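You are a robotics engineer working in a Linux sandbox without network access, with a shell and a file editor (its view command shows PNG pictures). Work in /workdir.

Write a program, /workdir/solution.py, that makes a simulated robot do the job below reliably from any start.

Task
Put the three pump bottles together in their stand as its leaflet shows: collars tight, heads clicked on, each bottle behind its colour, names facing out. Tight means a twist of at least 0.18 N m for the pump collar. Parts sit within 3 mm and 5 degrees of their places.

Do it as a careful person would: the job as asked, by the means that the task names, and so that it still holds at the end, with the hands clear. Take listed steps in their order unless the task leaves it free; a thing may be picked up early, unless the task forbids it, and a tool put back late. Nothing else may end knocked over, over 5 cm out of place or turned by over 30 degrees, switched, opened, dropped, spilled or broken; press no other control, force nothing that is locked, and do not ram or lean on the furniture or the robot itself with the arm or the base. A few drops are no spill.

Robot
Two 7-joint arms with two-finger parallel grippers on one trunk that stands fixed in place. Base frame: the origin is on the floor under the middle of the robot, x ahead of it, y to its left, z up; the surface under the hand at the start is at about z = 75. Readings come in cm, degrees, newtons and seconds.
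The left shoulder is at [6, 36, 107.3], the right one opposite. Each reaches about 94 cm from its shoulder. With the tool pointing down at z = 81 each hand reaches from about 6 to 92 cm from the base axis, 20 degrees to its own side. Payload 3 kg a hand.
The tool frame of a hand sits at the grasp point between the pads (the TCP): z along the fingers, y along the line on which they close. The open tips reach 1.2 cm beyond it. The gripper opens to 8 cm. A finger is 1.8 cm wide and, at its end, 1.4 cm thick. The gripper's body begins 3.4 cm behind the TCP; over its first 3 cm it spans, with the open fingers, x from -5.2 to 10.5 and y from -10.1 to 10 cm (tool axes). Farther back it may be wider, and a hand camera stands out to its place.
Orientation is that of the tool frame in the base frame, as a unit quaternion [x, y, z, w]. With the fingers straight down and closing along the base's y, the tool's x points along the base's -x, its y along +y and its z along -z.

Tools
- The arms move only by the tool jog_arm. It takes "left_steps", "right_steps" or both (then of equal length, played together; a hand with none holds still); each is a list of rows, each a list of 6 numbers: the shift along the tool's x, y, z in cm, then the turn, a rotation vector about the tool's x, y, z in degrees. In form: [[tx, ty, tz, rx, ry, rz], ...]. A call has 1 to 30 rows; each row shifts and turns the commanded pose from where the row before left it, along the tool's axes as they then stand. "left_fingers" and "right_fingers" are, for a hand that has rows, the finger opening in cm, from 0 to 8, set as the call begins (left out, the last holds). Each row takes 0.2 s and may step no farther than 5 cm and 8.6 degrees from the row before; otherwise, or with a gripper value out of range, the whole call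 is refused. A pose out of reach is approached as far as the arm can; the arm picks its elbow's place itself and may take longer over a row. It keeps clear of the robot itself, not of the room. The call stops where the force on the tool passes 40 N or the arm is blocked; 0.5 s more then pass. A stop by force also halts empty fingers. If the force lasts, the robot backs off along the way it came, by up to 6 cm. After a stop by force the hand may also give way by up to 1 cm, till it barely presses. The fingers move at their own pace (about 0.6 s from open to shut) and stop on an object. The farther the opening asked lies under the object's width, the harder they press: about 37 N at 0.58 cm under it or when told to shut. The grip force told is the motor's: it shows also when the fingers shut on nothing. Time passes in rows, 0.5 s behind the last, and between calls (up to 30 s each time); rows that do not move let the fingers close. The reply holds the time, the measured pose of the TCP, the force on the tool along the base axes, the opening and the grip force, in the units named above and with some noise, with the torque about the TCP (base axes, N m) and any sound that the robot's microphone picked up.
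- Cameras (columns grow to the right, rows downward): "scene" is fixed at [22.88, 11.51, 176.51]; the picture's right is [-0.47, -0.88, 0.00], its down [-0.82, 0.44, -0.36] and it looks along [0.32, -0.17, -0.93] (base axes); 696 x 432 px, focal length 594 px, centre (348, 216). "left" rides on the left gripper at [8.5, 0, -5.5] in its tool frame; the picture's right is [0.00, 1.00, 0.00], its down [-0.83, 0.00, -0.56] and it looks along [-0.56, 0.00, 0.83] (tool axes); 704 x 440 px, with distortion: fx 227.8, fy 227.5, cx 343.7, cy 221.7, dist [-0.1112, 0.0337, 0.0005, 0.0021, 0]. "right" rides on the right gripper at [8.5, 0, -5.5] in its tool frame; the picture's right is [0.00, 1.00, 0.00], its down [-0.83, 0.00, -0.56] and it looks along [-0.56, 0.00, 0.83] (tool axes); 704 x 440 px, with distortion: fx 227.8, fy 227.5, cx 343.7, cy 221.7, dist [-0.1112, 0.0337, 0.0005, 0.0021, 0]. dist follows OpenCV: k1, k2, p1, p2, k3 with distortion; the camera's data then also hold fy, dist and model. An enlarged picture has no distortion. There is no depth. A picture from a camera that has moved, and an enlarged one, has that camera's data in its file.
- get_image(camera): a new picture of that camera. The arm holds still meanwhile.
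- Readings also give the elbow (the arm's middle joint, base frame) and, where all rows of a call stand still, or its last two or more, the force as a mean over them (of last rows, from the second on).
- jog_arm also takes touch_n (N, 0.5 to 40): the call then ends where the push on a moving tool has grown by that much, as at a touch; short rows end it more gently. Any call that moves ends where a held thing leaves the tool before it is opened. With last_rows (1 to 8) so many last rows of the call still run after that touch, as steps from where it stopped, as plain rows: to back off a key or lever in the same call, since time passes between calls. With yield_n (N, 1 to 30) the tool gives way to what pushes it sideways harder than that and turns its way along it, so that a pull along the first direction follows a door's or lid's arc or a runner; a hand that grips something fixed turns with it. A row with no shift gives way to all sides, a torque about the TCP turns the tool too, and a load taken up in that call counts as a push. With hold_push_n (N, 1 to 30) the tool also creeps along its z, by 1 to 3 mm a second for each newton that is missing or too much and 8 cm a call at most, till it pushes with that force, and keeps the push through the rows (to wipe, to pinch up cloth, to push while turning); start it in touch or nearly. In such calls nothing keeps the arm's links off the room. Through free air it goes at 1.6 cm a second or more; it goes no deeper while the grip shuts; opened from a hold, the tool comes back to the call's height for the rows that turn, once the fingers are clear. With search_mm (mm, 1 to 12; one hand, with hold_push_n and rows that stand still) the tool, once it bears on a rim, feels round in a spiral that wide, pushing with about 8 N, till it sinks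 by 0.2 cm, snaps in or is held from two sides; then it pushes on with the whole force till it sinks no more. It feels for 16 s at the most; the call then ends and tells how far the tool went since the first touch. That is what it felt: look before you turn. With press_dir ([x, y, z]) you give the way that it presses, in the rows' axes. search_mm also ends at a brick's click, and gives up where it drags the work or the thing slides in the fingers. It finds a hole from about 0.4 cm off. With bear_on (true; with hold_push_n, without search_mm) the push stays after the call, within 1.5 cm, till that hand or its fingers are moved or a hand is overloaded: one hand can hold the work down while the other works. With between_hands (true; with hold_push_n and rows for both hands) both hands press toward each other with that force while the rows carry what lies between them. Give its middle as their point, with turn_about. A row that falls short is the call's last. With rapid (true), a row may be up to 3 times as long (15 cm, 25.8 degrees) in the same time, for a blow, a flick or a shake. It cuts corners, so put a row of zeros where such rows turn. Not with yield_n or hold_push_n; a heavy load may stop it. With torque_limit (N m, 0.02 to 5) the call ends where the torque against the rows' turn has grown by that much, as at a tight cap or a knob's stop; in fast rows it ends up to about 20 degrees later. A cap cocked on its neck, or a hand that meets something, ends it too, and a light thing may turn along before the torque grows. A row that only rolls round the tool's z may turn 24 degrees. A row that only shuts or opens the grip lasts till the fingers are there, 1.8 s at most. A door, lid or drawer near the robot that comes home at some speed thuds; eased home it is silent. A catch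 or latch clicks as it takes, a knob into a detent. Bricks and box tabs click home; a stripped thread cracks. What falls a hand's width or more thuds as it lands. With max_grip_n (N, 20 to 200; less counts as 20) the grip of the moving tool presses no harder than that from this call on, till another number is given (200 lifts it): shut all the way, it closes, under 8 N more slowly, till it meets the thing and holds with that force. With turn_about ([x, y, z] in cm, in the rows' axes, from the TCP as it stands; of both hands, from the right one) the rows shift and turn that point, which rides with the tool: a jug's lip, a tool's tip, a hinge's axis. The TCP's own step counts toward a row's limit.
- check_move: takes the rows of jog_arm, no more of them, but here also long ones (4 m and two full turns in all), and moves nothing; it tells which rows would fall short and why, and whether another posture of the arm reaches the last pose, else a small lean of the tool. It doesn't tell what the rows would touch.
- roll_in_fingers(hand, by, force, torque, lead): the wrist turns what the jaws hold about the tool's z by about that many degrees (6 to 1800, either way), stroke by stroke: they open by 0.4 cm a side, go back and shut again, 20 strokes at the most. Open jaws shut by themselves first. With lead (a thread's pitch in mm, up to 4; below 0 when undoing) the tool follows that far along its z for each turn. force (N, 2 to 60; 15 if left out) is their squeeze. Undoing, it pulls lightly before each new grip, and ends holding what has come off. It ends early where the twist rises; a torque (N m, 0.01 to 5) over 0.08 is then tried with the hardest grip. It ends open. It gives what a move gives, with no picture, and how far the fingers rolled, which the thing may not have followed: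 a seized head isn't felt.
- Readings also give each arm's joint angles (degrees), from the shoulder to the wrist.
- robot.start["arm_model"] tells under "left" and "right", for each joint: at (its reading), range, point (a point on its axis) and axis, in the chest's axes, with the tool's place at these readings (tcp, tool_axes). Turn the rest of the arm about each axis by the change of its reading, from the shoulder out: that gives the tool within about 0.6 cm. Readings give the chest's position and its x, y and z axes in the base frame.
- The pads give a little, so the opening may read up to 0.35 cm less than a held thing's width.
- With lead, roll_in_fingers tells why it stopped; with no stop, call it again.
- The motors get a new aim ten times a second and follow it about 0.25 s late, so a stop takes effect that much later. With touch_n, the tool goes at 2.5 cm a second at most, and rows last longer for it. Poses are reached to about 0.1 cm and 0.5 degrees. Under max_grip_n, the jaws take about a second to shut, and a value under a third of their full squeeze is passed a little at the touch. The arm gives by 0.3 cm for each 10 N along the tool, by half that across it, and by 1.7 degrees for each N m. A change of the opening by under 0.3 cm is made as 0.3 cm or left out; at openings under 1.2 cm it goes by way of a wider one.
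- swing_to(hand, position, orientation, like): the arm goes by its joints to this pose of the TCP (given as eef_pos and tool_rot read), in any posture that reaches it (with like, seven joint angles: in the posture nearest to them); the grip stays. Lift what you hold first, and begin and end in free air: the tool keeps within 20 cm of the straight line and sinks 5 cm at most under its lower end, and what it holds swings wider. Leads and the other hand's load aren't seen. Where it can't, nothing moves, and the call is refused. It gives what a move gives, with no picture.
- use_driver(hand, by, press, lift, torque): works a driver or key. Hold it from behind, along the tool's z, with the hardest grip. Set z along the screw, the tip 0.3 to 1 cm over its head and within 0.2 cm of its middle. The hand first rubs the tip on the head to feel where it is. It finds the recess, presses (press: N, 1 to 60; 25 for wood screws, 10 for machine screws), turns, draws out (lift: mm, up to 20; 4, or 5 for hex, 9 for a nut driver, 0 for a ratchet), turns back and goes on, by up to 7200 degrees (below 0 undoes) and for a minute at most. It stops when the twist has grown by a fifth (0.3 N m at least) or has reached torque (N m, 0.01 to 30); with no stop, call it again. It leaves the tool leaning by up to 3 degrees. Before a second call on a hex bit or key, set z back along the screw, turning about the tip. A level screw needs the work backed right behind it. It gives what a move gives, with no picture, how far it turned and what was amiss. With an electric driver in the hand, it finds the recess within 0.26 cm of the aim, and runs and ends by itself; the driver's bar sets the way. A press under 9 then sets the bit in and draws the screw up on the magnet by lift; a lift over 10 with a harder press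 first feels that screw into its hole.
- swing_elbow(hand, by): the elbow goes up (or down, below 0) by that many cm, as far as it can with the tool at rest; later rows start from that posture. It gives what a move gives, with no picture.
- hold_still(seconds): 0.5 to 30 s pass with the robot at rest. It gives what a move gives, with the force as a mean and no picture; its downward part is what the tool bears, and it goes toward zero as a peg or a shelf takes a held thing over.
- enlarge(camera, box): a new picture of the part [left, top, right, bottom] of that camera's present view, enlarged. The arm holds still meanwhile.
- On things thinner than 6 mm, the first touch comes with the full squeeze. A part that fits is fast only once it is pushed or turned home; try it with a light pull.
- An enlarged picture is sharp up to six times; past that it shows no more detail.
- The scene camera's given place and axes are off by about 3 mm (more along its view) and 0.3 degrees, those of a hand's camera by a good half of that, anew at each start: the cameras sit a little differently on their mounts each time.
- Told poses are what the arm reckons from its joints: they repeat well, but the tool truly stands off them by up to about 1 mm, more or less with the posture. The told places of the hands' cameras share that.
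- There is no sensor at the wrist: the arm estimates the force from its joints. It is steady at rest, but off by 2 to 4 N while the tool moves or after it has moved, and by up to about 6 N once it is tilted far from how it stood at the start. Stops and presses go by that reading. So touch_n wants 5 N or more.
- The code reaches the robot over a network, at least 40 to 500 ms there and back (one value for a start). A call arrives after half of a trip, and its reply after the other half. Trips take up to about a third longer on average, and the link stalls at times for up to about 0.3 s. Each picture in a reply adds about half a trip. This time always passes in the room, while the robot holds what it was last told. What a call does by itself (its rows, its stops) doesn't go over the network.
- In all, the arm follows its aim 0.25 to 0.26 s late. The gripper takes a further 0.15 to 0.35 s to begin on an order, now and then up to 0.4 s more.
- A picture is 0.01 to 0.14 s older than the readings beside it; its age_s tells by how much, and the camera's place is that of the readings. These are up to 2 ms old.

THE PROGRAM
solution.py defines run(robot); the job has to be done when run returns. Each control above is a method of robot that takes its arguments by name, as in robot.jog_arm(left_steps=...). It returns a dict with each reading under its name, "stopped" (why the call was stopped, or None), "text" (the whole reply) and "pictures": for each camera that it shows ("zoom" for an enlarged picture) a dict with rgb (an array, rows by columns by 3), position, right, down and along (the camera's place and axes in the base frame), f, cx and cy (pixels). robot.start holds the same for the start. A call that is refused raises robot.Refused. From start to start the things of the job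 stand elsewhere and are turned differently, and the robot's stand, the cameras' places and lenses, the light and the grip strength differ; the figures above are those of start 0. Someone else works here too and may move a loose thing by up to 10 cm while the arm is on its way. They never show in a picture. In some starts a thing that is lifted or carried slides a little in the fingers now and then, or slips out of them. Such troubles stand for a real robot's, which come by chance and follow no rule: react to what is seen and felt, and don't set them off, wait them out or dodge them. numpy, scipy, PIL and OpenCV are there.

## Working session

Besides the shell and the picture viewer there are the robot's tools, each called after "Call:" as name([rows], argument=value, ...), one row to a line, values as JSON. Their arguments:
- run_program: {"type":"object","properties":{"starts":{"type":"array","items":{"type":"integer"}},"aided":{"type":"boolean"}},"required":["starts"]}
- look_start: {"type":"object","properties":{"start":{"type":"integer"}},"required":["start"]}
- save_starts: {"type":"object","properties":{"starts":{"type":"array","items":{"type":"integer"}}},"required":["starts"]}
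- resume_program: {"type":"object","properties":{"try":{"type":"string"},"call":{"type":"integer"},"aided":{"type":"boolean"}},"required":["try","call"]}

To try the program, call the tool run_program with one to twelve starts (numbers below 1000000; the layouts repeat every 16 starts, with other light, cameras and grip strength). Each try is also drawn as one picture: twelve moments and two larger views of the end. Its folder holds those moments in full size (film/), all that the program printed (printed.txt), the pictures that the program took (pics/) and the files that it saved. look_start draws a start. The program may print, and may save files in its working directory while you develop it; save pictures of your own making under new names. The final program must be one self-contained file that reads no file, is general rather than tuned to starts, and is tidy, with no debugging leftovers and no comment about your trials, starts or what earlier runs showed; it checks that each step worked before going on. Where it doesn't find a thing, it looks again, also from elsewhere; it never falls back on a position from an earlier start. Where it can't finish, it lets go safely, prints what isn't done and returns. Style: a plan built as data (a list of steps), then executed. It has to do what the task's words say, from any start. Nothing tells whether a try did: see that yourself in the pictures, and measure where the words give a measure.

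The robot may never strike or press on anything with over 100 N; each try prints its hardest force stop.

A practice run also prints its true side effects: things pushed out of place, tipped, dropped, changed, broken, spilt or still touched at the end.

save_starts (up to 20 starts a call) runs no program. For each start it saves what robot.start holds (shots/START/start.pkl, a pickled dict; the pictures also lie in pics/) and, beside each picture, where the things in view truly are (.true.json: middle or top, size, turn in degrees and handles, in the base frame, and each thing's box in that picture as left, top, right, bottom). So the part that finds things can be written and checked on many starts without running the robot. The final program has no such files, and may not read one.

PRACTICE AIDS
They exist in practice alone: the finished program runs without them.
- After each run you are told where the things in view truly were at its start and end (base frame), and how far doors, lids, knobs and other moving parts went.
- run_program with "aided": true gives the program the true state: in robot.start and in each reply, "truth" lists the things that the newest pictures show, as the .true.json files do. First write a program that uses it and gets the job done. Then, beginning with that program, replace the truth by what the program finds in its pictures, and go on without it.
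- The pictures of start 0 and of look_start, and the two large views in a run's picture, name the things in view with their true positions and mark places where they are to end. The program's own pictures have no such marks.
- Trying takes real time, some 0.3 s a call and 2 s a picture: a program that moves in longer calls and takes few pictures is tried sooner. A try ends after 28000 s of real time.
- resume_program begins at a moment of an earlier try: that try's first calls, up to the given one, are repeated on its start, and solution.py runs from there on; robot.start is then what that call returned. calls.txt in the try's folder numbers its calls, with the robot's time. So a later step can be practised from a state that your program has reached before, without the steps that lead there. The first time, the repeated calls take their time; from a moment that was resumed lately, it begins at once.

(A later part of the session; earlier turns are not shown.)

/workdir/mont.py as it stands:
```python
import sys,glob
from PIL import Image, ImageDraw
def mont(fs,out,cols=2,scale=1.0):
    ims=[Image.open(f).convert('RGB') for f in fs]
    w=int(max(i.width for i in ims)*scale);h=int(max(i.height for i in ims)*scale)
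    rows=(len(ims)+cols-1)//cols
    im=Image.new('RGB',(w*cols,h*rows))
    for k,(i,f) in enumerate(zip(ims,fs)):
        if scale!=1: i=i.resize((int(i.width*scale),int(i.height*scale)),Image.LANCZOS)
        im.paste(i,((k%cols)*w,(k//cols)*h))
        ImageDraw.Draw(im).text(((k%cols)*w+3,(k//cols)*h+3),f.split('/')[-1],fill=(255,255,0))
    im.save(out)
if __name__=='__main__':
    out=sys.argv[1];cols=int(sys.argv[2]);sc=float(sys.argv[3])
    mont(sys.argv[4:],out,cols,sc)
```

```bash
cd /workdir; cat > dev/lib0.py <<'E'
import numpy as np, math, sys
from scipy.spatial.transform import Rotation as Rot
sys.stdout=open('log.txt','w',buffering=1)
np.set_printoptions(precision=2, suppress=True, linewidth=150)
DOWN=np.diag([-1.,1.,-1.])
def rot(ax,deg): return Rot.from_rotvec(np.radians(deg)*np.array(ax,float)/np.linalg.norm(ax)).as_matrix()
def ori(yaw=0,tilt=0): return rot([0,0,1],yaw)@DOWN@rot([0,1,0],tilt)
KNOWN=('time_s','left_','right_','chest','left joints','right joints')
def extra(r): return ' | '.join(l for l in r['text'].split('\n') if not l.startswith(KNOWN))
def things(r,name): return [t for t in r['truth'] if t['name']==name]
def show(r,*names):
    for t in r['truth']:
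        if any(n in t['name'] for n in names): print('    ',t['name'],t['centre'],t['yaw'],t['tilt'],t['foot_top_z'])
class Arm:
    def __init__(s,robot,side):
        s.robot=robot; s.side=side; s.take(robot.start); s.sync()
    def sync(s): s.cp=s.p.copy(); s.cR=s.R.copy()
    def take(s,r):
        s.r=r
        s.p=np.array(r[s.side+'_eef_pos']); s.R=Rot.from_quat(r[s.side+'_tool_rot']).as_matrix()
        s.f=np.array(r[s.side+'_wrist_force']); s.w=r[s.side+'_grip_width']; s.q=r[s.side+'_joint angles']
        return r
    def rows(s,p,R,step=4.5,turn=8):
        p0=s.cp; R0=s.cR
        rv=Rot.from_matrix(R0.T@R).as_rotvec()
        n=max(1,math.ceil(np.linalg.norm(p-p0)/step),math.ceil(np.degrees(np.linalg.norm(rv))/turn))
        return [[*map(float,(R0@Rot.from_rotvec(rv*k/n).as_matrix()).T@(p-p0)/n),*map(float,np.degrees(rv)/n)] for k in range(n)]
    def jog(s,rows,fingers=None,**kw):
        a={s.side+'_steps':rows}
        if fingers is not None: a[s.side+'_fingers']=fingers
        r=s.take(s.robot.jog_arm(**a,**kw))
        for w in rows:
            s.cp=s.cp+s.cR@w[:3]; s.cR=s.cR@Rot.from_rotvec(np.radians(w[3:])).as_matrix()
        if r['stopped'] or 'hold_push_n' in kw or np.linalg.norm(s.cp-s.p)>1: s.sync()
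        return r
    def say(s,what): print(s.side[0],s.r['time_s'],what,'p',s.p,'f',s.f,'tq',s.r[s.side+'_torque'],'w',s.w,s.r[s.side+'_finger_force'],s.r['stopped'] or '',extra(s.r))
    def go(s,p,R=None,fingers=None,step=4.5,say=True,**kw):
        p=np.array(p,float); R=s.cR if R is None else R
        rows=s.rows(p,R,step)
        for i in range(0,len(rows),30):
            r=s.jog(rows[i:i+30],fingers,**kw)
            if r['stopped']: break
        if say or r['stopped'] or np.linalg.norm(s.p-p)>.2: s.say(f'go {p} err {s.p-p} rot {np.degrees(Rot.from_matrix(s.R@R.T).magnitude()):.1f}')
        return r
    def up(s,z,**kw): return s.go([*s.cp[:2],z],**kw)
    def grip(s,w,**kw):
        r=s.jog([[0]*6],w,**kw); s.say(f'grip {w}'); return r
    def zoom(s,pt,k=6):
        c=np.array([8.5,0,-5.5]); v=s.R.T@(np.array(pt)-s.p)-c
        x=v[1];y=v@[-.8279,0,-.5608];z=v@[-.5608,0,.8279]
        x/=z;y/=z;r2=x*x+y*y;d=1-.1112*r2+.0337*r2*r2
        u=343.7+227.8*x*d;w=221.7+227.5*y*d
        u=np.clip(u,352/k,704-352/k);w=np.clip(w,220/k,440-220/k)
        return s.robot.enlarge(camera=s.side,box=[round(u-352/k),round(w-220/k),round(u+352/k),round(w+220/k)])
def szoom(robot,cam,pt,k=6):
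    v=np.array(pt)-cam['position']; z=v@cam['along']; u=cam['cx']+cam['f']*(v@cam['right'])/z; w=cam['cy']+cam['f']*(v@cam['down'])/z
    u=np.clip(u,348/k,696-348/k);w=np.clip(w,216/k,432-216/k)
    return robot.enlarge(camera='scene',box=[round(u-348/k),round(w-216/k),round(u+348/k),round(w+216/k)])
E
cat > dev/e2.py <<'E'
def run(robot):
    L=Arm(robot,'left');R=Arm(robot,'right'); sc=robot.start['pictures']['scene']
    S=np.array([68.8,-9.0]); T=robot.start
    R.go([50,-36,105],ori())
    for b,dy in zip(things(T,'refill bottle'),(7.5,0,-7.5)):
        x,y,_=b['centre']; o=ori(b['yaw']+90)
        L.go([x,y,95],o,fingers=5); L.zoom([x,y,86],3)
        L.up(88.5); L.grip(0); L.up(94.5); show(L.zoom(L.p-[0,0,5],3),'bottle')
        L.go([S[0],S[1]+dy,94.5],ori()); L.up(92.2); L.zoom(L.p-[0,0,6],3)
        L.up(88,touch_n=8,step=.5); L.grip(4.5); L.up(95)
        show(robot.get_image(camera='scene'),'bottle')
    L.go([55,25,105],ori())
    for c,dy in zip(things(T,'pump chamber'),(7.5,0,-7.5)):
        x,y,_=c['centre']
        R.go([x,y,96],ori(),fingers=4);  R.zoom([x,y,86],3)
        R.up(89.0); R.grip(0); R.up(104.5); show(R.zoom(R.p-[0,0,4],3),'chamber')
        R.go([S[0],S[1]+dy,104.5]); R.up(96.5,touch_n=8); R.zoom(R.p-[0,0,4],4)
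        R.up(89,touch_n=8,step=.5); szoom(robot,sc,R.p); R.grip(3); R.up(96)
        show(R.zoom([S[0],S[1]+dy,89],6),'chamber','bottle')
E
cat dev/lib0.py dev/e2.py > solution.py
```

```text
(no output)
```

Call:
run_program(starts=[8], aided=true)

```text
start 8: the program ran to its end; ended at 131 s after 83 calls; force stops 0; side effects: none; picture: runs/006_start8/film.png
truly, at the start (base frame, cm): refill bottle middle [71.0, 8.5, 82.4], turned -90.0 degrees; pump chamber middle [71.0, -26.5, 82.5], turned -90.0 degrees; pump spring middle [52.2, -12.5, 77.7], turned -170.0 degrees; pump piston middle [75.2, -4.9, 78.3], turned 146.0 degrees; refill bottle middle [71.0, 16.9, 82.4], turned -86.0 degrees; pump chamber middle [71.0, -34.0, 82.5], turned -90.0 degrees; pump spring middle [45.6, -5.3, 77.7], turned 37.0 degrees; pump piston middle [44.9, 16.7, 78.3], turned 88.0 degrees; refill bottle middle [71.0, 25.3, 82.4], turned -93.0 degrees; pump chamber middle [71.0, -41.5, 82.5], turned -90.0 degrees; pump spring middle [63.9, 27.8, 77.7], turned 42.0 degrees; pump piston middle [51.5, 22.4, 78.3], turned 129.0 degrees; drip tray middle [56.3, -13.0, 77.0], turned -86.0 degrees; name strip middle [48.5, 16.0, 77.6], turned -90.0 degrees; pump collar middle [62.0, -26.5, 77.6], turned -90.0 degrees; pump head middle [52.1, -26.5, 77.2], turned -90.0 degrees
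truly, at the end (base frame, cm): refill bottle middle [68.9, -6.5, 83.2], turned -95.0 degrees; pump chamber middle [68.7, -1.6, 82.5], turned -90.0 degrees; pump spring middle [52.2, -12.6, 77.7], turned -170.0 degrees; pump piston middle [75.2, -5.0, 78.3], turned 146.0 degrees; refill bottle middle [70.7, 17.6, 78.8], turned -19.0 degrees; pump chamber middle [62.5, -8.4, 79.8], turned -103.0 degrees; pump spring middle [45.6, -5.4, 77.7], turned 37.0 degrees; pump piston middle [44.9, 16.6, 78.3], turned 88.0 degrees; refill bottle middle [71.9, 7.1, 78.8], turned -52.0 degrees; pump chamber middle [74.9, -13.2, 78.1], turned -32.0 degrees; pump spring middle [63.9, 27.7, 77.7], turned 42.0 degrees; pump piston middle [51.5, 22.3, 78.3], turned 129.0 degrees; drip tray middle [56.3, -13.1, 77.0], turned -86.0 degrees; name strip middle [48.5, 15.9, 77.6], turned -90.0 degrees; pump collar middle [62.0, -26.6, 77.6], turned -90.0 degrees; pump head middle [52.1, -26.6, 77.2], turned -91.0 degrees
```

```bash
cd /workdir; ls runs/006_start8; head -40 runs/006_start8/log.txt | cut -c1-220; python3 mont.py v/a.png 3 0.66 $(ls runs/006_start8/pics/*.png | sed -n '4,12p')
```

```text
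calls.txt
film
film.png
log.txt
pics
printed.txt
solution.py
r 1.6 go [ 50. -36. 105.] err [-0.07 -0.04 -0.01] rot 0.3 p [ 49.93 -36.04 104.99] f [-0.6  1.   0.2] tq [0.05, -0.08, 0.01] w 8.0 0.1  
l 3.8 go [71.   8.5 95. ] err [0.04 0.05 0.02] rot 0.3 p [71.04  8.55 95.02] f [0.7 1.1 1.9] tq [-0.2, 0.02, -0.05] w 4.99 0.0  
l 5.7 go [71.   8.5 88.5] err [ 0.01  0.08 -0.03] rot 0.0 p [71.01  8.58 88.47] f [-0.5  0.2  0.7] tq [0.11, -0.02, -0.04] w 4.99 0.1  
l 7.8 grip 0 p [70.99  8.58 88.46] f [0. 2. 0.] tq [-0.09, 0.02, -0.1] w 2.66 39.2  
l 9.2 go [71.   8.5 94.5] err [-0.06  0.04 -0.08] rot 0.1 p [70.94  8.54 94.42] f [-0.4  0.  -1.2] tq [-0.06, 0.11, -0.02] w 2.66 39.0  
     refill bottle [71.0, 8.4, 88.4] -90.0 0 [82.2, 94.6]
     refill bottle [71.0, 16.9, 82.4] -86.0 0 [76.2, 88.6]
     refill bottle [71.0, 25.3, 82.4] -93.0 0 [76.2, 88.6]
l 11.3 go [68.8 -1.5 94.5] err [0.03 0.11 0.01] rot 0.2 p [68.83 -1.39 94.51] f [ 1.4  0.3 -0.6] tq [-0.14, 0.22, 0.01] w 2.66 38.8  
l 12.6 go [68.8 -1.5 92.2] err [ 0.    0.03 -0.02] rot 0.1 p [68.8  -1.47 92.18] f [-0.2  0.  -0.9] tq [-0.04, -0.03, -0.03] w 2.66 38.9  
l 15.9 go [68.8 -1.5 88. ] err [-0.01 -0.01  1.29] rot 0.0 p [68.79 -1.51 89.29] f [1.9 0.4 0.4] tq [-0.08, 0.2, 0.09] w 2.66 39.4 stopped in row 9 (left hand): the force on the tool changed by as much as was asked; the 
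l 17.3 grip 4.5 p [68.79 -1.51 89.29] f [1.7 0.5 0.4] tq [-0.08, 0.22, 0.13] w 4.46 0.0  
l 18.6 go [68.79 -1.51 95.  ] err [-0.02  0.02 -0.01] rot 0.0 p [68.77 -1.49 94.99] f [ 0.6  1.1 -1. ] tq [-0.11, 0.1, -0.07] w 4.46 0.1  
     refill bottle [68.7, -1.6, 83.2] -90.0 0 [77.0, 89.4]
     refill bottle [71.0, 16.9, 82.4] -86.0 0 [76.2, 88.6]
     refill bottle [71.0, 25.3, 82.4] -93.0 0 [76.2, 88.6]
l 21.6 go [71.  16.9 95. ] err [ 0.07  0.09 -0.09] rot 0.0 p [71.07 16.99 94.91] f [0.7 0.9 0.2] tq [-0.13, 0.14, 0.0] w 4.96 0.0  
l 23.5 go [71.  16.9 88.5] err [-0.03  0.02 -0.01] rot 0.1 p [70.97 16.92 88.49] f [ 0.3 -0.1 -0.9] tq [-0.04, 0.11, -0.04] w 4.96 0.1  
l 25.2 grip 0 p [70.96 16.92 88.46] f [ 0.5 -0.1 -0.7] tq [-0.09, 0.13, -0.01] w 2.66 39.2  
l 26.6 go [71.  16.9 94.5] err [-0.01  0.09 -0.09] rot 0.2 p [70.99 16.99 94.41] f [-1.2  1.7 -1.6] tq [-0.19, -0.08, -0.11] w 2.66 38.5  
     refill bottle [68.7, -1.6, 83.2] -90.0 0 [77.0, 89.4]
     refill bottle [71.0, 16.9, 88.4] -86.0 0 [82.2, 94.6]
     refill bottle [71.0, 25.3, 82.4] -93.0 0 [76.2, 88.6]
l 29.6 go [68.8 -9.  94.5] err [-0.07  0.01 -0.08] rot 0.2 p [68.73 -8.99 94.42] f [ 0.   1.6 -0.4] tq [-0.27, 0.01, -0.05] w 0.0 30.5 stopped in row 6 (left hand): the held thing left the tool; the commanded pose is now
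l 30.8 go [68.73 -8.99 92.2 ] err [ 0.04 -0.03 -0.01] rot 0.1 p [68.77 -9.02 92.19] f [1.6 1.7 0.8] tq [-0.21, 0.23, -0.01] w 0.0 30.7  
l 33.8 go [68.73 -8.99 88.  ] err [ 0.01 -0.05  2.61] rot 0.0 p [68.74 -9.04 90.61] f [0.4 0.4 1.9] tq [-0.08, -0.02, 0.02] w 0.0 30.8 stopped in row 6 (left hand): the force on the tool changed by as much as was asked; 
l 35.4 grip 4.5 p [68.72 -8.99 90.66] f [1.5 1.7 0.7] tq [-0.17, 0.19, 0.01] w 4.51 0.0  
l 36.5 go [68.74 -9.04 95.  ] err [ 0.03  0.04 -0.13] rot 0.2 p [68.77 -9.   94.87] f [ 0.8  1.3 -1.5] tq [-0.23, 0.12, 0.13] w 4.51 0.1  
     refill bottle [68.9, -6.6, 83.2] -95.0 0 [77.0, 89.4]
     refill bottle [71.9, 16.3, 78.8] 177.0 90 [76.2, 81.4]
     refill bottle [71.0, 25.2, 82.4] -93.0 0 [76.2, 88.6]
l 39.7 go [71.  25.3 95. ] err [-0.05  0.03  0.01] rot 0.4 p [70.95 25.33 95.01] f [-1.2  0.4 -1. ] tq [-0.01, -0.12, 0.04] w 5.01 0.1  
l 41.7 go [71.  25.3 88.5] err [-0.07  0.02  0.07] rot 0.2 p [70.93 25.32 88.57] f [0.2 0.7 0.1] tq [-0.13, 0.11, -0.14] w 5.01 0.0  
l 43.8 grip 0 p [70.92 25.35 88.51] f [0.6 0.5 0.2] tq [-0.1, 0.17, -0.09] w 2.66 38.4  
l 45.1 go [71.  25.3 94.5] err [-0.06  0.04 -0.05] rot 0.2 p [70.94 25.34 94.45] f [ 0.5 -0.1 -2.5] tq [-0.01, 0.09, -0.04] w 2.66 39.1  
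     refill bottle [68.9, -6.6, 83.2] -95.0 0 [77.0, 89.4]
     refill bottle [71.9, 16.3, 78.8] 2.0 90 [76.2, 81.4]
     refill bottle [71.0, 25.2, 88.4] -93.0 0 [82.2, 94.7]
l 48.6 go [ 68.8 -16.5  94.5] err [ 0.21  4.29 -0.06] rot 0.6 p [ 69.01 -12.21  94.44] f [-0.1  0.   0.1] tq [-0.01, 0.17, 0.05] w 0.0 30.8 stopped in row 10 (left hand): the held thing left the tool; the commanded pose 
l 49.8 go [ 69.01 -12.21  92.2 ] err [-0.04  0.01  0.02] rot 0.2 p [ 68.97 -12.2   92.22] f [0.3 1.  0.4] tq [-0.15, 0.02, -0.06] w 0.0 29.6  
```

View /workdir/v/a.png

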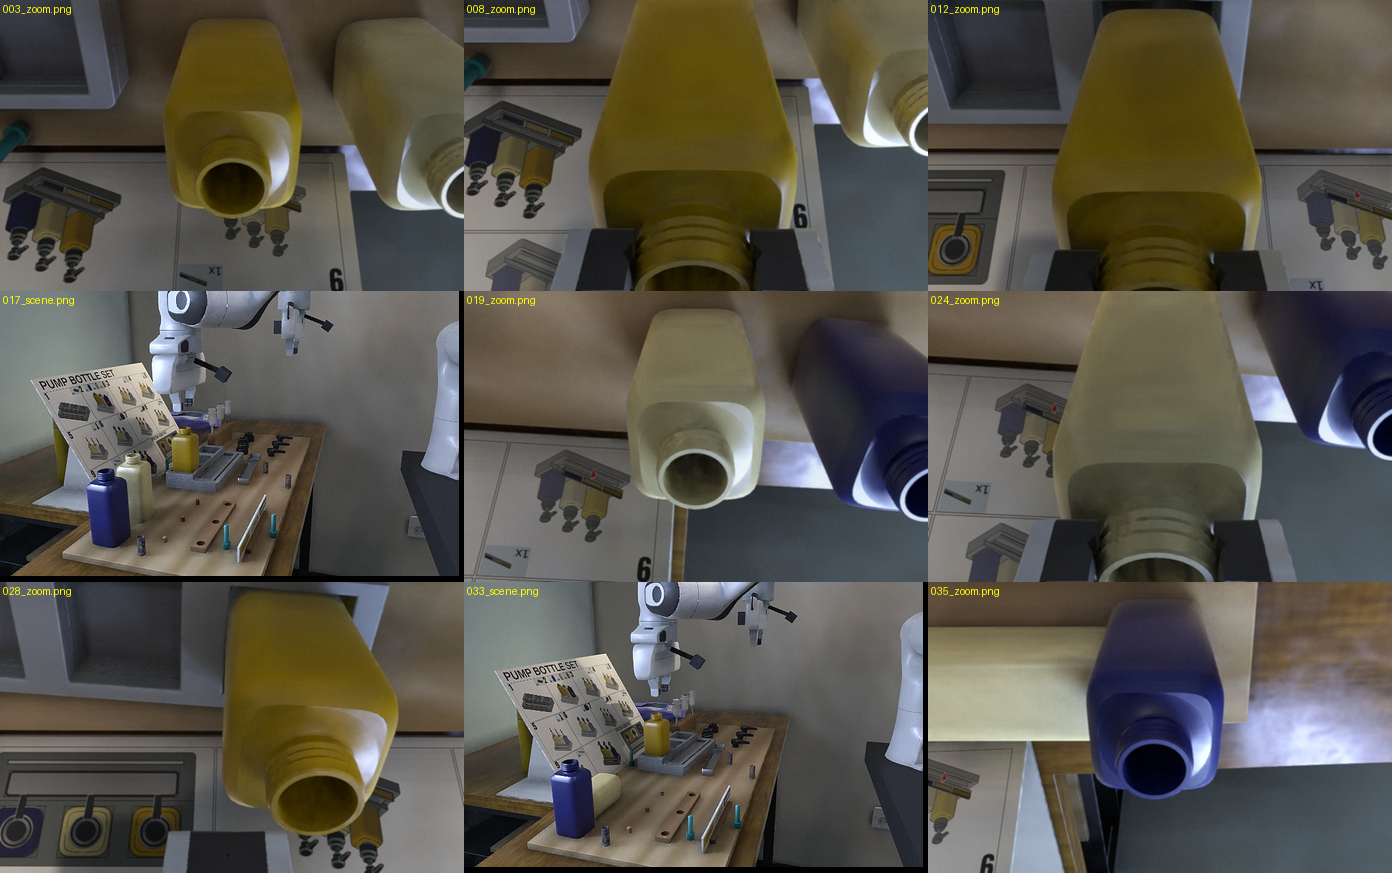

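```bash
cd /workdir; cat > dev/e2.py <<'E'
def run(robot):
    L=Arm(robot,'left');R=Arm(robot,'right'); sc=robot.start['pictures']['scene']
    S=np.array([68.8,-9.0]); T=robot.start; q=dict(say=False)
    R.go([50,-36,105],ori(),**q)
    for b,dy in zip(things(T,'refill bottle'),(7.5,0,-7.5)):
        x,y,_=b['centre']; o=ori(b['yaw']+90)
        L.go([x,y,95],o,fingers=5,**q)
        L.up(88.5,**q); L.grip(0); L.up(103,**q)
        L.go([S[0],S[1]+dy,103],ori(),**q); L.up(92.2,**q)
        L.up(88,touch_n=8,step=.5); L.grip(4.5); L.up(95,**q)
    show(robot.get_image(camera='scene'),'bottle')
    L.go([55,25,105],ori(),**q)
    for c,dy in zip(things(T,'pump chamber'),(7.5,0,-7.5)):
        x,y,_=c['centre']
        R.go([x,y,96],ori(),fingers=4,**q);  R.zoom([x,y,86],3)
        R.up(89.1,**q); R.grip(0); R.up(104,**q); show(R.zoom(R.p-[0,0,4],3),'chamber')
        R.go([S[0],S[1]+dy,104],**q); R.up(96.5,touch_n=8); R.zoom(R.p-[0,0,4],4)
        R.up(89,touch_n=8,step=.5); szoom(robot,sc,R.p); R.grip(3); R.up(96,**q)
        show(R.zoom([S[0],S[1]+dy,89],6),'chamber','bottle')
    R.go([50,-36,105],ori(),**q)
    for c,dy in zip(things(T,'pump spring'),(7.5,0,-7.5)):
        x,y,_=c['centre']
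        L.go([x,y,96],ori(),fingers=3,**q); L.up(84,**q); L.zoom([x,y,78],6)
        L.up(79.2,**q); L.grip(0); L.up(96,**q); show(L.zoom(L.p-[0,0,1.5],5),'spring')
        L.go([S[0],S[1]+dy,96],**q); L.up(94,**q); L.zoom(L.p-[0,0,2],4)
        L.up(92,touch_n=8,step=.5); szoom(robot,sc,L.p); L.grip(2.5); L.up(96,**q)
        show(L.zoom([S[0],S[1]+dy,90],6),'spring')
E
cat dev/lib0.py dev/e2.py > solution.py
```

```text
(no output)
```

Call:
run_program(starts=[8], aided=true)

```text
start 8: the program ran to its end; ended at 191 s after 118 calls; force stops 2, the hardest at 60 N; side effects: none; picture: runs/007_start8/film.png
truly, at the start (base frame, cm): refill bottle middle [71.0, 8.5, 82.4], turned -90.0 degrees; pump chamber middle [71.0, -26.5, 82.5], turned -90.0 degrees; pump spring middle [52.2, -12.5, 77.7], turned -170.0 degrees; pump piston middle [75.2, -4.9, 78.3], turned 146.0 degrees; refill bottle middle [71.0, 16.9, 82.4], turned -86.0 degrees; pump chamber middle [71.0, -34.0, 82.5], turned -90.0 degrees; pump spring middle [45.6, -5.3, 77.7], turned 37.0 degrees; pump piston middle [44.9, 16.7, 78.3], turned 88.0 degrees; refill bottle middle [71.0, 25.3, 82.4], turned -93.0 degrees; pump chamber middle [71.0, -41.5, 82.5], turned -90.0 degrees; pump spring middle [63.9, 27.8, 77.7], turned 42.0 degrees; pump piston middle [51.5, 22.4, 78.3], turned 129.0 degrees; drip tray middle [56.3, -13.0, 77.0], turned -86.0 degrees; name strip middle [48.5, 16.0, 77.6], turned -90.0 degrees; pump collar middle [62.0, -26.5, 77.6], turned -90.0 degrees; pump head middle [52.1, -26.5, 77.2], turned -90.0 degrees
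truly, at the end (base frame, cm): refill bottle middle [68.7, -1.6, 83.2], turned -89.0 degrees; pump chamber middle [68.8, -1.5, 84.3], turned -90.0 degrees; pump spring middle [68.8, -1.6, 87.9], turned -172.0 degrees; pump piston middle [75.2, -4.9, 78.3], turned 146.0 degrees; refill bottle middle [68.7, -9.0, 83.2], turned -90.0 degrees; pump chamber middle [68.8, -9.0, 84.3], turned -90.0 degrees; pump spring middle [68.8, -9.1, 87.9], turned 37.0 degrees; pump piston middle [44.9, 16.7, 78.3], turned 88.0 degrees; refill bottle middle [55.7, 0.2, 79.6], turned -82.0 degrees; pump chamber middle [72.6, -16.3, 79.9], turned -76.0 degrees; pump spring middle [68.3, -17.1, 77.6], turned -9.0 degrees; pump piston middle [51.5, 22.4, 78.3], turned 129.0 degrees; drip tray middle [56.3, -13.0, 77.0], turned -86.0 degrees; name strip middle [48.5, 16.0, 77.6], turned -90.0 degrees; pump collar middle [62.0, -26.5, 77.6], turned -90.0 degrees; pump head middle [52.1, -26.5, 77.2], turned -90.0 degrees
```

```bash
cd /workdir; cat > lg.sh <<'E'
#!/bin/bash
sed -e 's/the force on the tool changed by as much as was asked/TOUCH/; s/; the commanded pose is now the measured one//; s/ tq \[[^]]*\]//; s/ (left hand)//; s/ (right hand)//; s/[0-9.]* times; it has.*//; s/  */ /g' "$1" | cut -c1-${2:-230}
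E
chmod +x lg.sh; ./lg.sh runs/007_start8/log.txt | grep -v '^ refill.*8[23]' | head -70; ls runs/007_start8/pics/*.png | xargs -n1 basename | tr '\n' ' '
```

```text
l 8.8 grip 0 p [70.94 8.51 88.44] f [ 1.2 1. -0.6] w 2.66 39.0 
l 16.4 go [68.8 -1.5 88. ] err [0.01 0.01 1.26] rot 0.0 p [68.81 -1.49 89.26] f [0.2 0.6 0.5] w 2.66 39.3 stopped in row 9: TOUCH; the commanded pose now lies on the row's line, as far along as the tool got stopped in row 9 (left 
l 17.7 grip 4.5 p [68.81 -1.49 89.26] f [0.2 0.6 0.4] w 4.46 0.0 
l 23.9 grip 0 p [70.99 16.96 88.46] f [0.5 1. 0.3] w 2.66 39.1 
l 32.1 go [68.8 -9. 88. ] err [0.01 0.05 1.27] rot 0.3 p [68.81 -8.95 89.27] f [ 0.6 -0.7 0. ] w 2.66 39.5 stopped in row 9: TOUCH; the commanded pose now lies on the row's line, as far along as the tool got stopped in row 9 (left
l 33.7 grip 4.5 p [68.81 -8.95 89.26] f [ 0.4 -0.8 -0.6] w 4.46 0.1 
l 40.5 grip 0 p [71.03 25.27 88.49] f [-0.7 0.9 -0.3] w 2.66 39.0 
l 45.2 go [ 68.8 -16.5 103. ] err [ 0.04 4.81 -0.04] rot 0.6 p [ 68.84 -11.69 102.96] f [-0.3 1.4 -2.6] w 2.66 39.1 left hand out of reach, approached as far as the arm can: row 9 (row 9: the arm is stretched; short by 0.7 cm and 
l 46.9 go [ 68.84 -11.69 92.2 ] err [ 0.15 -0.01 9.11] rot 0.6 p [ 68.99 -11.7 101.31] f [-0.2 1.2 0.4] w 2.67 38.5 stopped in row 3: the force on the tool passed its limit at 40 N (the readings are from after the stop) stops so f
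l 48.3 go [ 68.99 -11.7 88. ] err [-0.1 0. 13.32] rot 0.1 p [ 68.89 -11.7 101.32] f [1. 0.9 0.8] w 2.66 39.4 stopped in row 3: TOUCH; the commanded pose now lies on the row's line, as far along as the tool got stops so far: 1, the
l 50.1 grip 4.5 p [ 68.89 -11.69 101.3 ] f [ 0.1 0.8 -0.8] w 4.46 0.1 stops so far: 1, the hardest at 40 N
l 51.5 go [ 68.89 -11.7 95. ] err [ 0.1 -1. 5.32] rot 3.2 p [ 68.99 -12.7 100.32] f [ 0.1 -1.5 3.6] w 4.69 2.5 stopped in row 2: the force on the tool passed its limit at 60 N (the readings are from after the stop) stops so far: 2
 refill bottle [69.4, -12.3, 95.3] -88.0 15 [88.6, 102.0]
l 55.7 go [ 55. 25. 105.] err [ 0. -0.23 0.4 ] rot 0.5 p [ 55. 24.77 105.4 ] f [ 0.4 0.6 -1. ] w 4.63 0.0 stops so far: 2, the hardest at 60 N
r 61.4 grip 0 p [ 70.91 -26.52 89.13] f [ 0.9 0.7 -0.3] w 1.84 38.8 stops so far: 2, the hardest at 60 N
 pump chamber [70.9, -26.5, 97.4] -90.0 0 [91.1, 103.7]
 pump chamber [71.0, -34.0, 82.5] -90.0 0 [76.2, 88.8]
 pump chamber [71.0, -41.5, 82.5] -90.0 0 [76.2, 88.8]
r 69.9 go [68.8 -1.5 96.5] err [-0.08 0.03 -0.03] rot 0.0 p [68.72 -1.47 96.47] f [0.1 1.1 0.5] w 1.84 39.1 stops so far: 2, the hardest at 60 N
r 74.3 go [68.8 -1.5 89. ] err [-0.02 0.04 1.92] rot 0.0 p [68.78 -1.46 90.92] f [ 0.7 0.1 -0.1] w 1.84 38.9 stopped in row 14: TOUCH; the commanded pose now lies on the row's line, as far along as the tool got stops so far: 2, th
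r 76.5 grip 3 p [68.78 -1.45 90.92] f [ 0.8 0.1 -0.5] w 3.04 0.2 stops so far: 2, the hardest at 60 N
 pump chamber [68.8, -1.5, 84.3] -90.0 0 [78.0, 90.6]
 pump chamber [71.0, -34.0, 82.5] -90.0 0 [76.2, 88.8]
 pump chamber [71.0, -41.5, 82.5] -90.0 0 [76.2, 88.8]
r 84.8 grip 0 p [ 70.94 -34.08 89.07] f [0.6 0.3 0.4] w 1.84 38.6 stops so far: 2, the hardest at 60 N
 pump chamber [68.8, -1.5, 84.3] -90.0 0 [78.0, 90.6]
 pump chamber [71.0, -34.0, 97.4] -90.0 0 [91.1, 103.7]
 pump chamber [71.0, -41.5, 82.5] -90.0 0 [76.2, 88.8]
r 93.2 go [68.8 -9. 96.5] err [-0.07 -0.03 0.01] rot 0.0 p [68.73 -9.03 96.51] f [1.5 0.5 1.1] w 1.84 38.5 stops so far: 2, the hardest at 60 N
r 97.6 go [68.8 -9. 89. ] err [0.01 0. 1.87] rot 0.0 p [68.81 -9. 90.87] f [-0.1 1.6 1.9] w 1.84 39.1 stopped in row 14: TOUCH; the commanded pose now lies on the row's line, as far along as the tool got stops so far: 2, the harde
r 99.6 grip 3 p [68.81 -9. 90.87] f [-0.2 1.6 1.4] w 3.04 0.0 stops so far: 2, the hardest at 60 N
 pump chamber [68.8, -1.5, 84.3] -90.0 0 [78.0, 90.6]
 pump chamber [68.8, -9.0, 84.3] -90.0 0 [78.0, 90.6]
 pump chamber [71.0, -41.5, 82.5] -90.0 0 [76.2, 88.8]
r 107.7 grip 0 p [ 70.86 -41.53 89.07] f [0.6 0.7 0.3] w 1.84 39.2 stops so far: 2, the hardest at 60 N
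 pump chamber [68.8, -1.5, 84.3] -90.0 0 [78.0, 90.6]
 pump chamber [68.8, -9.0, 84.3] -90.0 0 [78.0, 90.6]
 pump chamber [71.0, -41.5, 97.4] -90.0 0 [91.1, 103.7]
r 117.7 go [ 68.8 -16.5 96.5] err [-0.11 -0.04 0.03] rot 0.0 p [ 68.69 -16.54 96.53] f [0.8 0.3 0.9] w 1.84 39.1 stops so far: 2, the hardest at 60 N
r 122.5 go [ 68.8 -16.5 89. ] err [-0.08 0. 0.86] rot 0.0 p [ 68.72 -16.5 89.86] f [0.7 0. 0.1] w 1.84 39.2 stopped in row 15: TOUCH; the commanded pose now lies on the row's line, as far along as the tool got stops so far: 2, the
r 124.5 grip 3 p [ 68.72 -16.5 89.86] f [ 0.3 -0.2 0.1] w 3.04 0.2 stops so far: 2, the hardest at 60 N
 pump chamber [68.8, -1.5, 84.3] -90.0 0 [78.0, 90.6]
 pump chamber [68.8, -9.0, 84.3] -90.0 0 [78.0, 90.6]
 pump chamber [72.6, -16.1, 79.9] -77.0 120 [75.3, 84.5]
l 138.1 grip 0 p [ 52.17 -12.5 79.39] f [ 1.7 1.6 -0.2] w 1.14 39.0 stops so far: 2, the hardest at 60 N
l 139.9 go [ 52.2 -12.5 96. ] err [-0.03 -0.15 0.22] rot 0.5 p [ 52.17 -12.65 96.22] f [ 2.2 -0.1 -0.1] w 1.14 39.0 stops so far: 2, the hardest at 60 N
 pump spring [52.2, -12.7, 94.5] -172.0 0 [93.0, 96.0]
 pump spring [45.6, -5.3, 77.7] 37.0 0 [76.2, 79.2]
 pump spring [63.9, 27.8, 77.7] 42.0 0 [76.2, 79.2]
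l 142.5 go [68.8 -1.5 96. ] err [ 0.01 -0.03 0.28] rot 0.4 p [68.81 -1.53 96.28] f [ 1.3 0.8 -0.7] w 1.14 39.2 stops so far: 2, the hardest at 60 N
l 143.8 go [68.8 -1.5 94. ] err [-0. -0.11 0.32] rot 0.4 p [68.8 -1.61 94.32] f [ 2.1 -0.7 1.1] w 1.14 39.3 stops so far: 2, the hardest at 60 N
l 146.2 go [68.8 -1.5 92. ] err [-0.06 -0.05 0.25] rot 0.4 p [68.74 -1.55 92.25] f [ 2.4 0.5 -0.4] w 1.14 39.0 stops so far: 2, the hardest at 60 N
l 148.2 grip 2.5 p [68.75 -1.53 92.25] f [ 2.5 0.4 -0.6] w 2.53 0.1 stops so far: 2, the hardest at 60 N
l 149.3 go [68.8 -1.5 96. ] err [-0.02 -0.11 0.22] rot 0.4 p [68.78 -1.61 96.22] f [ 1.2 1.8 -1.4] w 2.53 0.1 stops so far: 2, the hardest at 60 N
 pump spring [68.8, -1.6, 87.9] -172.0 0 [86.4, 89.4]
 pump spring [45.6, -5.3, 77.7] 37.0 0 [76.2, 79.2]
 pump spring [63.9, 27.8, 77.7] 42.0 0 [76.2, 79.2]
l 152.3 go [45.6 -5.3 96. ] err [-0.11 -0.17 0.2 ] rot 0.4 p [45.49 -5.47 96.2 ] f [ 0.8 -0.3 0.1] w 3.04 0.0 stops so far: 2, the hardest at 60 N
l 157.4 grip 0 p [45.5 -5.32 79.38] f [2.4 0.5 0.5] w 1.12 39.3 stops so far: 2, the hardest at 60 N
l 159.2 go [45.6 -5.3 96. ] err [-0.04 -0.15 0.25] rot 0.4 p [45.56 -5.45 96.25] f [ 1.3 1.3 -0.2] w 1.12 39.3 stops so far: 2, the hardest at 60 N
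 pump spring [68.8, -1.6, 87.9] -172.0 0 [86.4, 89.4]
 pump spring [45.7, -5.5, 94.6] 37.0 1 [93.1, 96.1]
 pump spring [63.9, 27.8, 77.7] 42.0 0 [76.2, 79.2]
l 162.0 go [68.8 -9. 96. ] err [ 0.01 -0.09 0.23] rot 0.4 p [68.81 -9.09 96.23] f [-0.3 0.5 -0.5] w 1.12 39.1 stops so far: 2, the hardest at 60 N
l 163.2 go [68.8 -9. 94. ] err [ 0.01 -0.01 0.26] rot 0.4 p [68.81 -9.01 94.26] f [ 1.1 -0.6 -1.8] w 1.12 39.0 stops so far: 2, the hardest at 60 N
l 165.6 go [68.8 -9. 92. ] err [-0.04 -0.02 0.17] rot 0.4 p [68.76 -9.02 92.17] f [ 1.4 1.6 -0.5] w 1.12 38.8 stops so far: 2, the hardest at 60 N
l 167.8 grip 2.5 p [68.76 -9.03 92.12] f [1. 0.6 0.6] w 2.53 0.0 stops so far: 2, the hardest at 60 N
 pump spring [68.8, -1.6, 87.9] -172.0 0 [86.4, 89.4]
 pump spring [68.8, -9.1, 87.9] 37.0 0 [86.4, 89.4]
 pump spring [63.9, 27.8, 77.7] 42.0 0 [76.2, 79.2]
000_left.png 000_right.png 000_scene.png 037_scene.png 041_zoom.png 046_zoom.png 050_zoom.png 052_zoom.png 056_zoom.png 058_zoom.png 063_zoom.png 068_zoom.png 070_zoom.png 074_zoom.png 076_zoom.png 081_zoom.png 085_zoom.png 088_zoom.png 091_zoom.png 096_zoom.png 101_zoom.png 104_zoom.png 106_zoom.png 110_zoom.png 113_zoom.png 118_zoom.png 121_zoom.png 123_zoom.png 127_zoom.png 130_zoom.png 135_zoom.png 138_zoom.png 141_zoom.png 144_zoom.png 
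```

```bash
cd /workdir; P=runs/007_start8/pics; python3 mont.py v/a.png 3 0.66 $P/{041,046,050,052,056,096,101,104,110}_zoom.png; sed -i 's/s\/  \*\/ \/g/s\/stops so far.*\/\/; s\/; the commanded pose now lies.*\/\/; s\/  *\/ \/g/' lg.sh; cat lg.sh
```

```text
#!/bin/bash
sed -e 's/the force on the tool changed by as much as was asked/TOUCH/; s/; the commanded pose is now the measured one//; s/ tq \[[^]]*\]//; s/ (left hand)//; s/ (right hand)//; s/[0-9.]* times; it has.*//; s/stops so far.*//; s/; the commanded pose now lies.*//; s/  */ /g' "$1" | cut -c1-${2:-230}
```

View /workdir/v/a.png

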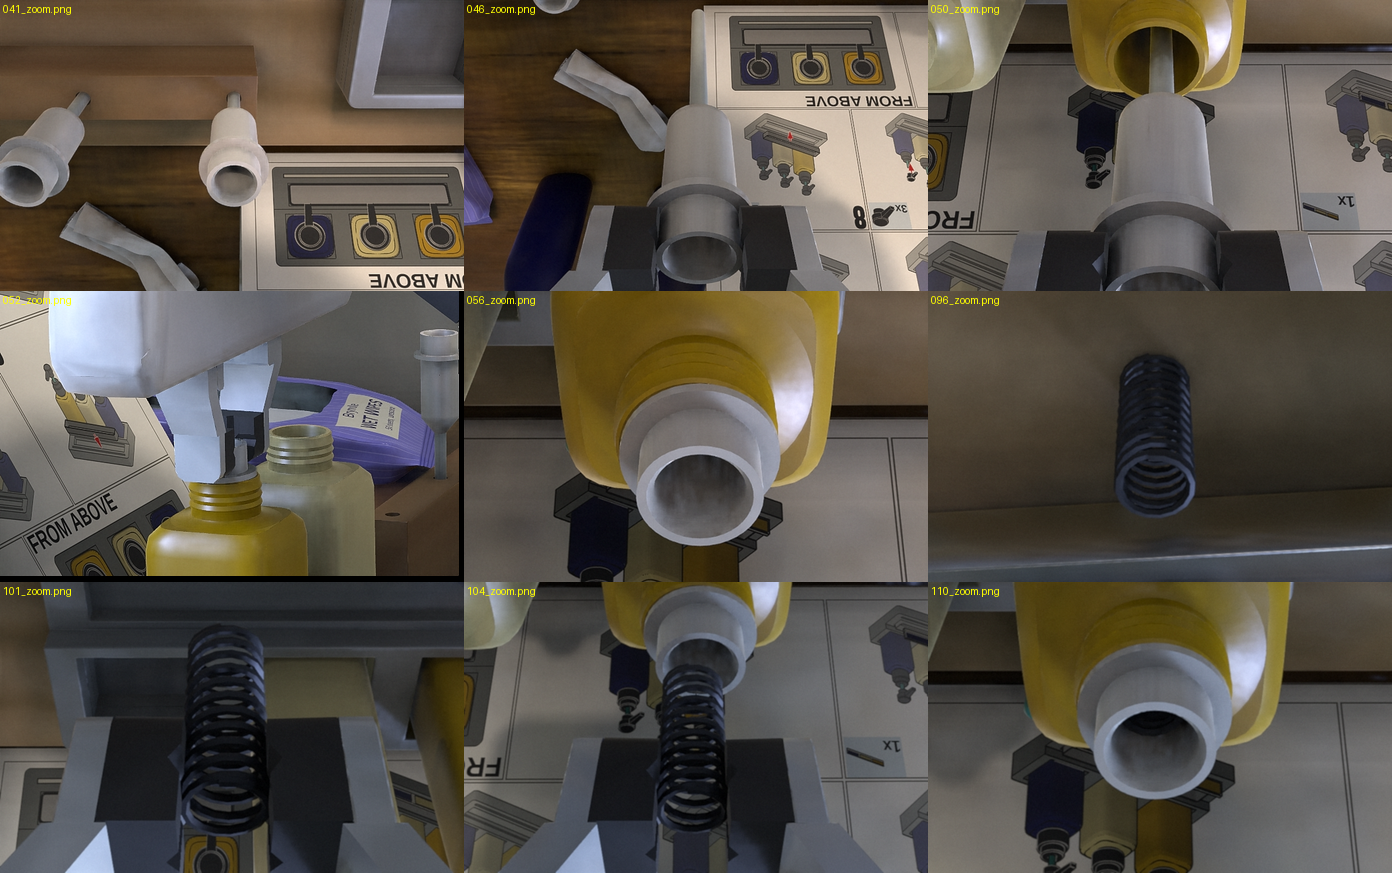

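```bash
cd /workdir; cat > dev/e2.py <<'E'
def run(robot):
    L=Arm(robot,'left');R=Arm(robot,'right'); sc=robot.start['pictures']['scene']
    S=np.array([58.8,-4.0]); T=robot.start; q=dict(say=False); B=S+[0,7.5]
    R.go([45,-36,105],ori(),**q)
    for b,dy in zip(things(T,'refill bottle'),(7.5,0,-7.5)):
        x,y,_=b['centre']; o=ori(b['yaw']+90)
        L.go([x,y,95],o,fingers=5,**q)
        L.up(88.5,**q); L.grip(0); L.up(103,**q)
        L.go([S[0],S[1]+dy,103],ori(),**q); L.up(92.2,**q)
        L.up(88,touch_n=8,step=.5); L.grip(4.5); L.up(95,**q)
    L.go([50,28,105],ori(),**q)
    x,y,_=things(T,'pump chamber')[0]['centre']
    R.go([x,y,96],ori(),fingers=4,**q)
    R.up(89.1,**q); R.grip(0); R.up(104,**q)
    R.go([*B,104],**q); R.up(96.5,**q)
    R.up(89,touch_n=8,step=.5); R.grip(3); R.up(96,**q)
    R.go([45,-30,105],ori(),**q)
    x,y,_=things(T,'pump spring')[1]['centre']
    L.go([x,y,96],ori(),fingers=3,**q); L.up(79.2,**q); L.grip(0); L.up(96,**q)
    L.go([*B,96],**q); L.up(94,**q); L.up(92,touch_n=8,step=.5); L.grip(2.5); L.up(96,**q)
    x,y,_=things(T,'pump piston')[2]['centre']
    L.go([x,y,96],ori(),fingers=3,**q); L.up(80.0,**q); L.grip(0); L.up(97,**q)
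    L.go([*B,97],**q); L.up(95,**q); show(L.zoom(L.p-[0,0,2],4),'piston');L.up(92,touch_n=8,step=.3); szoom(robot,sc,L.p); L.grip(2.5); L.up(98,**q)
    show(L.zoom([*B,92],5),'piston','spring','chamber')
    L.go([50,28,105],ori(),**q)
    x,y,_=things(T,'pump collar')[0]['centre']
    R.go([x,y,90],ori(),fingers=5,**q); R.zoom([x,y,78],6); R.up(77.9,**q); R.grip(0); R.up(98,**q)
    R.go([*B,98],**q); R.up(96,**q); show(R.zoom(R.p-[0,0,1.5],4),'collar')
    R.up(89,touch_n=8,step=.3); show(szoom(robot,sc,R.p),'collar','piston'); R.zoom(R.p-[0,0,1.5],4)
E
cat dev/lib0.py dev/e2.py > solution.py
```

```text
(no output)
```

Call:
run_program(starts=[2], aided=true)

```text
start 2: the program ran to its end; ended at 111 s after 72 calls; force stops 0; side effects: pb collar0 is still touched; picture: runs/008_start2/film.png
truly, at the start (base frame, cm): refill bottle middle [61.0, 13.5, 82.4], turned -90.0 degrees; pump chamber middle [61.0, -21.5, 82.5], turned -90.0 degrees; pump spring middle [41.4, 16.6, 77.7], turned -12.0 degrees; pump piston middle [41.1, 26.8, 78.3], turned 110.0 degrees; refill bottle middle [61.0, 21.9, 82.4], turned -86.0 degrees; pump chamber middle [61.0, -29.0, 82.5], turned -90.0 degrees; pump spring middle [52.2, 34.6, 77.7], turned 128.0 degrees; pump piston middle [36.4, 0.7, 78.3], turned -17.0 degrees; refill bottle middle [61.0, 30.3, 82.4], turned -93.0 degrees; pump chamber middle [61.0, -36.5, 82.5], turned -90.0 degrees; pump spring middle [40.1, 35.1, 77.7], turned -55.0 degrees; pump piston middle [53.8, 13.3, 78.3], turned 70.0 degrees; drip tray middle [42.3, -1.3, 77.0], turned 98.0 degrees; name strip middle [38.5, 21.0, 77.6], turned -90.0 degrees; pump collar middle [51.8, -23.3, 77.6], turned -93.0 degrees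; pump head middle [42.1, -21.5, 77.2], turned -90.0 degrees
truly, at the end (base frame, cm): refill bottle middle [58.8, 3.5, 83.2], turned -89.0 degrees; pump chamber middle [58.8, 3.5, 84.3], turned -89.0 degrees; pump spring middle [41.4, 16.6, 77.7], turned -12.0 degrees; pump piston middle [41.1, 26.8, 78.3], turned 110.0 degrees; refill bottle middle [58.7, -3.9, 83.2], turned -90.0 degrees; pump chamber middle [61.0, -29.0, 82.5], turned -90.0 degrees; pump spring middle [59.0, 3.5, 87.9], turned 128.0 degrees; pump piston middle [36.4, 0.7, 78.3], turned -17.0 degrees; refill bottle middle [58.6, -11.5, 83.2], turned -90.0 degrees; pump chamber middle [61.0, -36.5, 82.5], turned -90.0 degrees; pump spring middle [40.1, 35.1, 77.7], turned -55.0 degrees; pump piston middle [58.9, 3.6, 91.5], turned 73.0 degrees; drip tray middle [42.3, -1.3, 77.0], turned 98.0 degrees; name strip middle [38.5, 21.0, 77.6], turned -90.0 degrees; pump collar middle [58.9, 3.5, 90.2], turned -94.0 degrees; pump head middle [42.1, -21.5, 77.2], turned -90.0 degrees
```

```bash
cd /workdir; ./lg.sh runs/008_start2/log.txt | tail -32; P=runs/008_start2/pics; python3 mont.py v/a.png 4 0.5 $(ls $P/*zoom.png); tail -2 runs/008_start2/calls.txt
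```

```text
l 36.1 go [ 61. 30.3 103. ] err [ 0.08 0.05 -0.19] rot 0.5 p [ 61.08 30.35 102.81] f [ 2.4 1.3 -1.1] w 2.68 28.0 
l 42.6 go [ 58.8 -11.5 88. ] err [0.04 0. 1.22] rot 0.3 p [ 58.84 -11.5 89.22] f [ 0.1 2.3 -1.1] w 2.68 28.0 stopped in row 9: TOUCH
l 43.7 grip 4.5 p [ 58.74 -11.54 89.2 ] f [-0.2 1.9 -0.3] w 4.48 0.1 
r 53.9 grip 0 p [ 61.09 -21.47 89.17] f [-0.9 1.3 0.7] w 1.86 28.8 
r 57.2 go [ 58.8 3.5 104. ] err [0.2 0.05 0.14] rot 0.3 p [ 59. 3.55 104.14] f [0. 1.3 0. ] w 1.86 27.9 
r 61.8 go [58.8 3.5 89. ] err [0.22 0.03 1.98] rot 0.3 p [59.02 3.53 90.98] f [-0.6 1.7 0.7] w 1.84 27.7 stopped in row 14: TOUCH
r 63.1 grip 3 p [59.02 3.53 90.98] f [-0.7 1.9 0.2] w 2.94 0.0 
l 71.6 grip 0 p [52.05 34.57 79.16] f [-0.6 -0.2 -1.2] w 1.18 27.9 
l 77.8 go [58.8 3.5 92. ] err [-0.11 -0.02 -0.01] rot 0.2 p [58.69 3.48 91.99] f [1.4 2.4 0.3] w 1.18 28.3 
l 79.1 grip 2.5 p [58.69 3.48 91.99] f [1.4 2.2 0.1] w 2.49 0.0 
l 85.5 grip 0 p [53.63 13.21 79.98] f [-0.5 1.7 -0.5] w 0.68 27.8 
 pump piston [41.1, 26.8, 78.3] 110.0 0 [76.2, 80.4]
 pump piston [36.4, 0.7, 78.3] -17.0 0 [76.2, 80.4]
 pump piston [58.8, 3.4, 93.3] 72.0 0 [91.2, 95.4]
l 91.6 go [58.8 3.5 92. ] err [-0.02 -0.1 1.41] rot 0.2 p [58.78 3.4 93.41] f [-1. 3. -0.9] w 0.68 27.8 stopped in row 8: TOUCH
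l 93.1 grip 2.5 p [58.74 3.44 93.44] f [-1.9 3.2 -0.4] w 2.51 0.1 
 pump chamber [58.8, 3.5, 84.3] -87.0 0 [78.0, 90.6]
 pump spring [41.4, 16.6, 77.7] -12.0 0 [76.2, 79.2]
 pump piston [41.1, 26.8, 78.3] 110.0 0 [76.2, 80.4]
 pump chamber [61.0, -29.0, 82.5] -90.0 0 [76.2, 88.8]
 pump spring [58.9, 3.4, 87.9] 130.0 0 [86.4, 89.4]
 pump piston [36.4, 0.7, 78.3] -17.0 0 [76.2, 80.4]
 pump chamber [61.0, -36.5, 82.5] -90.0 0 [76.2, 88.8]
 pump spring [40.1, 35.1, 77.7] -55.0 0 [76.2, 79.2]
 pump piston [58.8, 3.5, 91.5] 74.0 1 [89.4, 93.6]
r 100.8 grip 0 p [ 51.84 -23.29 77.88] f [1.4 2. 1.3] w 3.44 28.3 
 pump collar [58.9, 3.6, 95.7] -93.0 0 [94.3, 97.0]
r 110.8 go [58.8 3.5 89. ] err [ 0.12 -0.06 1.54] rot 0.2 p [58.92 3.44 90.54] f [-0.6 1.3 0.8] w 3.44 28.4 stopped in row 22: TOUCH
 pump piston [41.1, 26.8, 78.3] 110.0 0 [76.2, 80.4]
 pump piston [36.4, 0.7, 78.3] -17.0 0 [76.2, 80.4]
 pump piston [58.9, 3.6, 91.5] 73.0 1 [89.4, 93.7]
 pump collar [58.9, 3.5, 90.2] -94.0 1 [88.8, 91.6]
71 110.9 s enlarge
72 111.2 s enlarge
```

View /workdir/v/a.png

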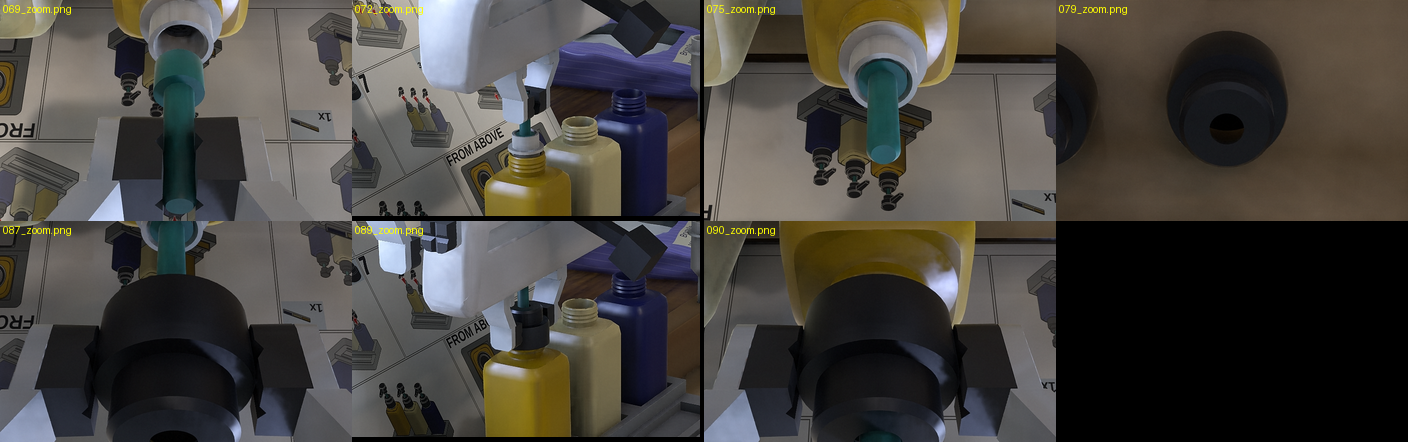

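```bash
cd /workdir; cat > dev/e3.py <<'E'
def run(robot):
    r=robot.hold_still(seconds=.5); robot.start.update(r)
    R=Arm(robot,'right'); 
    R.grip(4.4); R.go([58.8,3.5,91.2]); R.grip(0)
    for k in range(5):
        r=R.take(robot.roll_in_fingers(hand='right',by=180,force=25,torque=.25,lead=3)); R.sync(); R.say('roll'); print(r['text'].split('chest axes')[1], R.q)
        t=robot.get_image(camera='scene')['truth']
        print([(x['centre'],x['yaw'],x['tilt'],x['foot_top_z']) for x in t if abs(x['centre'][0]-58.8)<1 and abs(x['centre'][1]-3.5)<1])
E
cat dev/lib0.py dev/e3.py > solution.py
```

```text
(no output)
```

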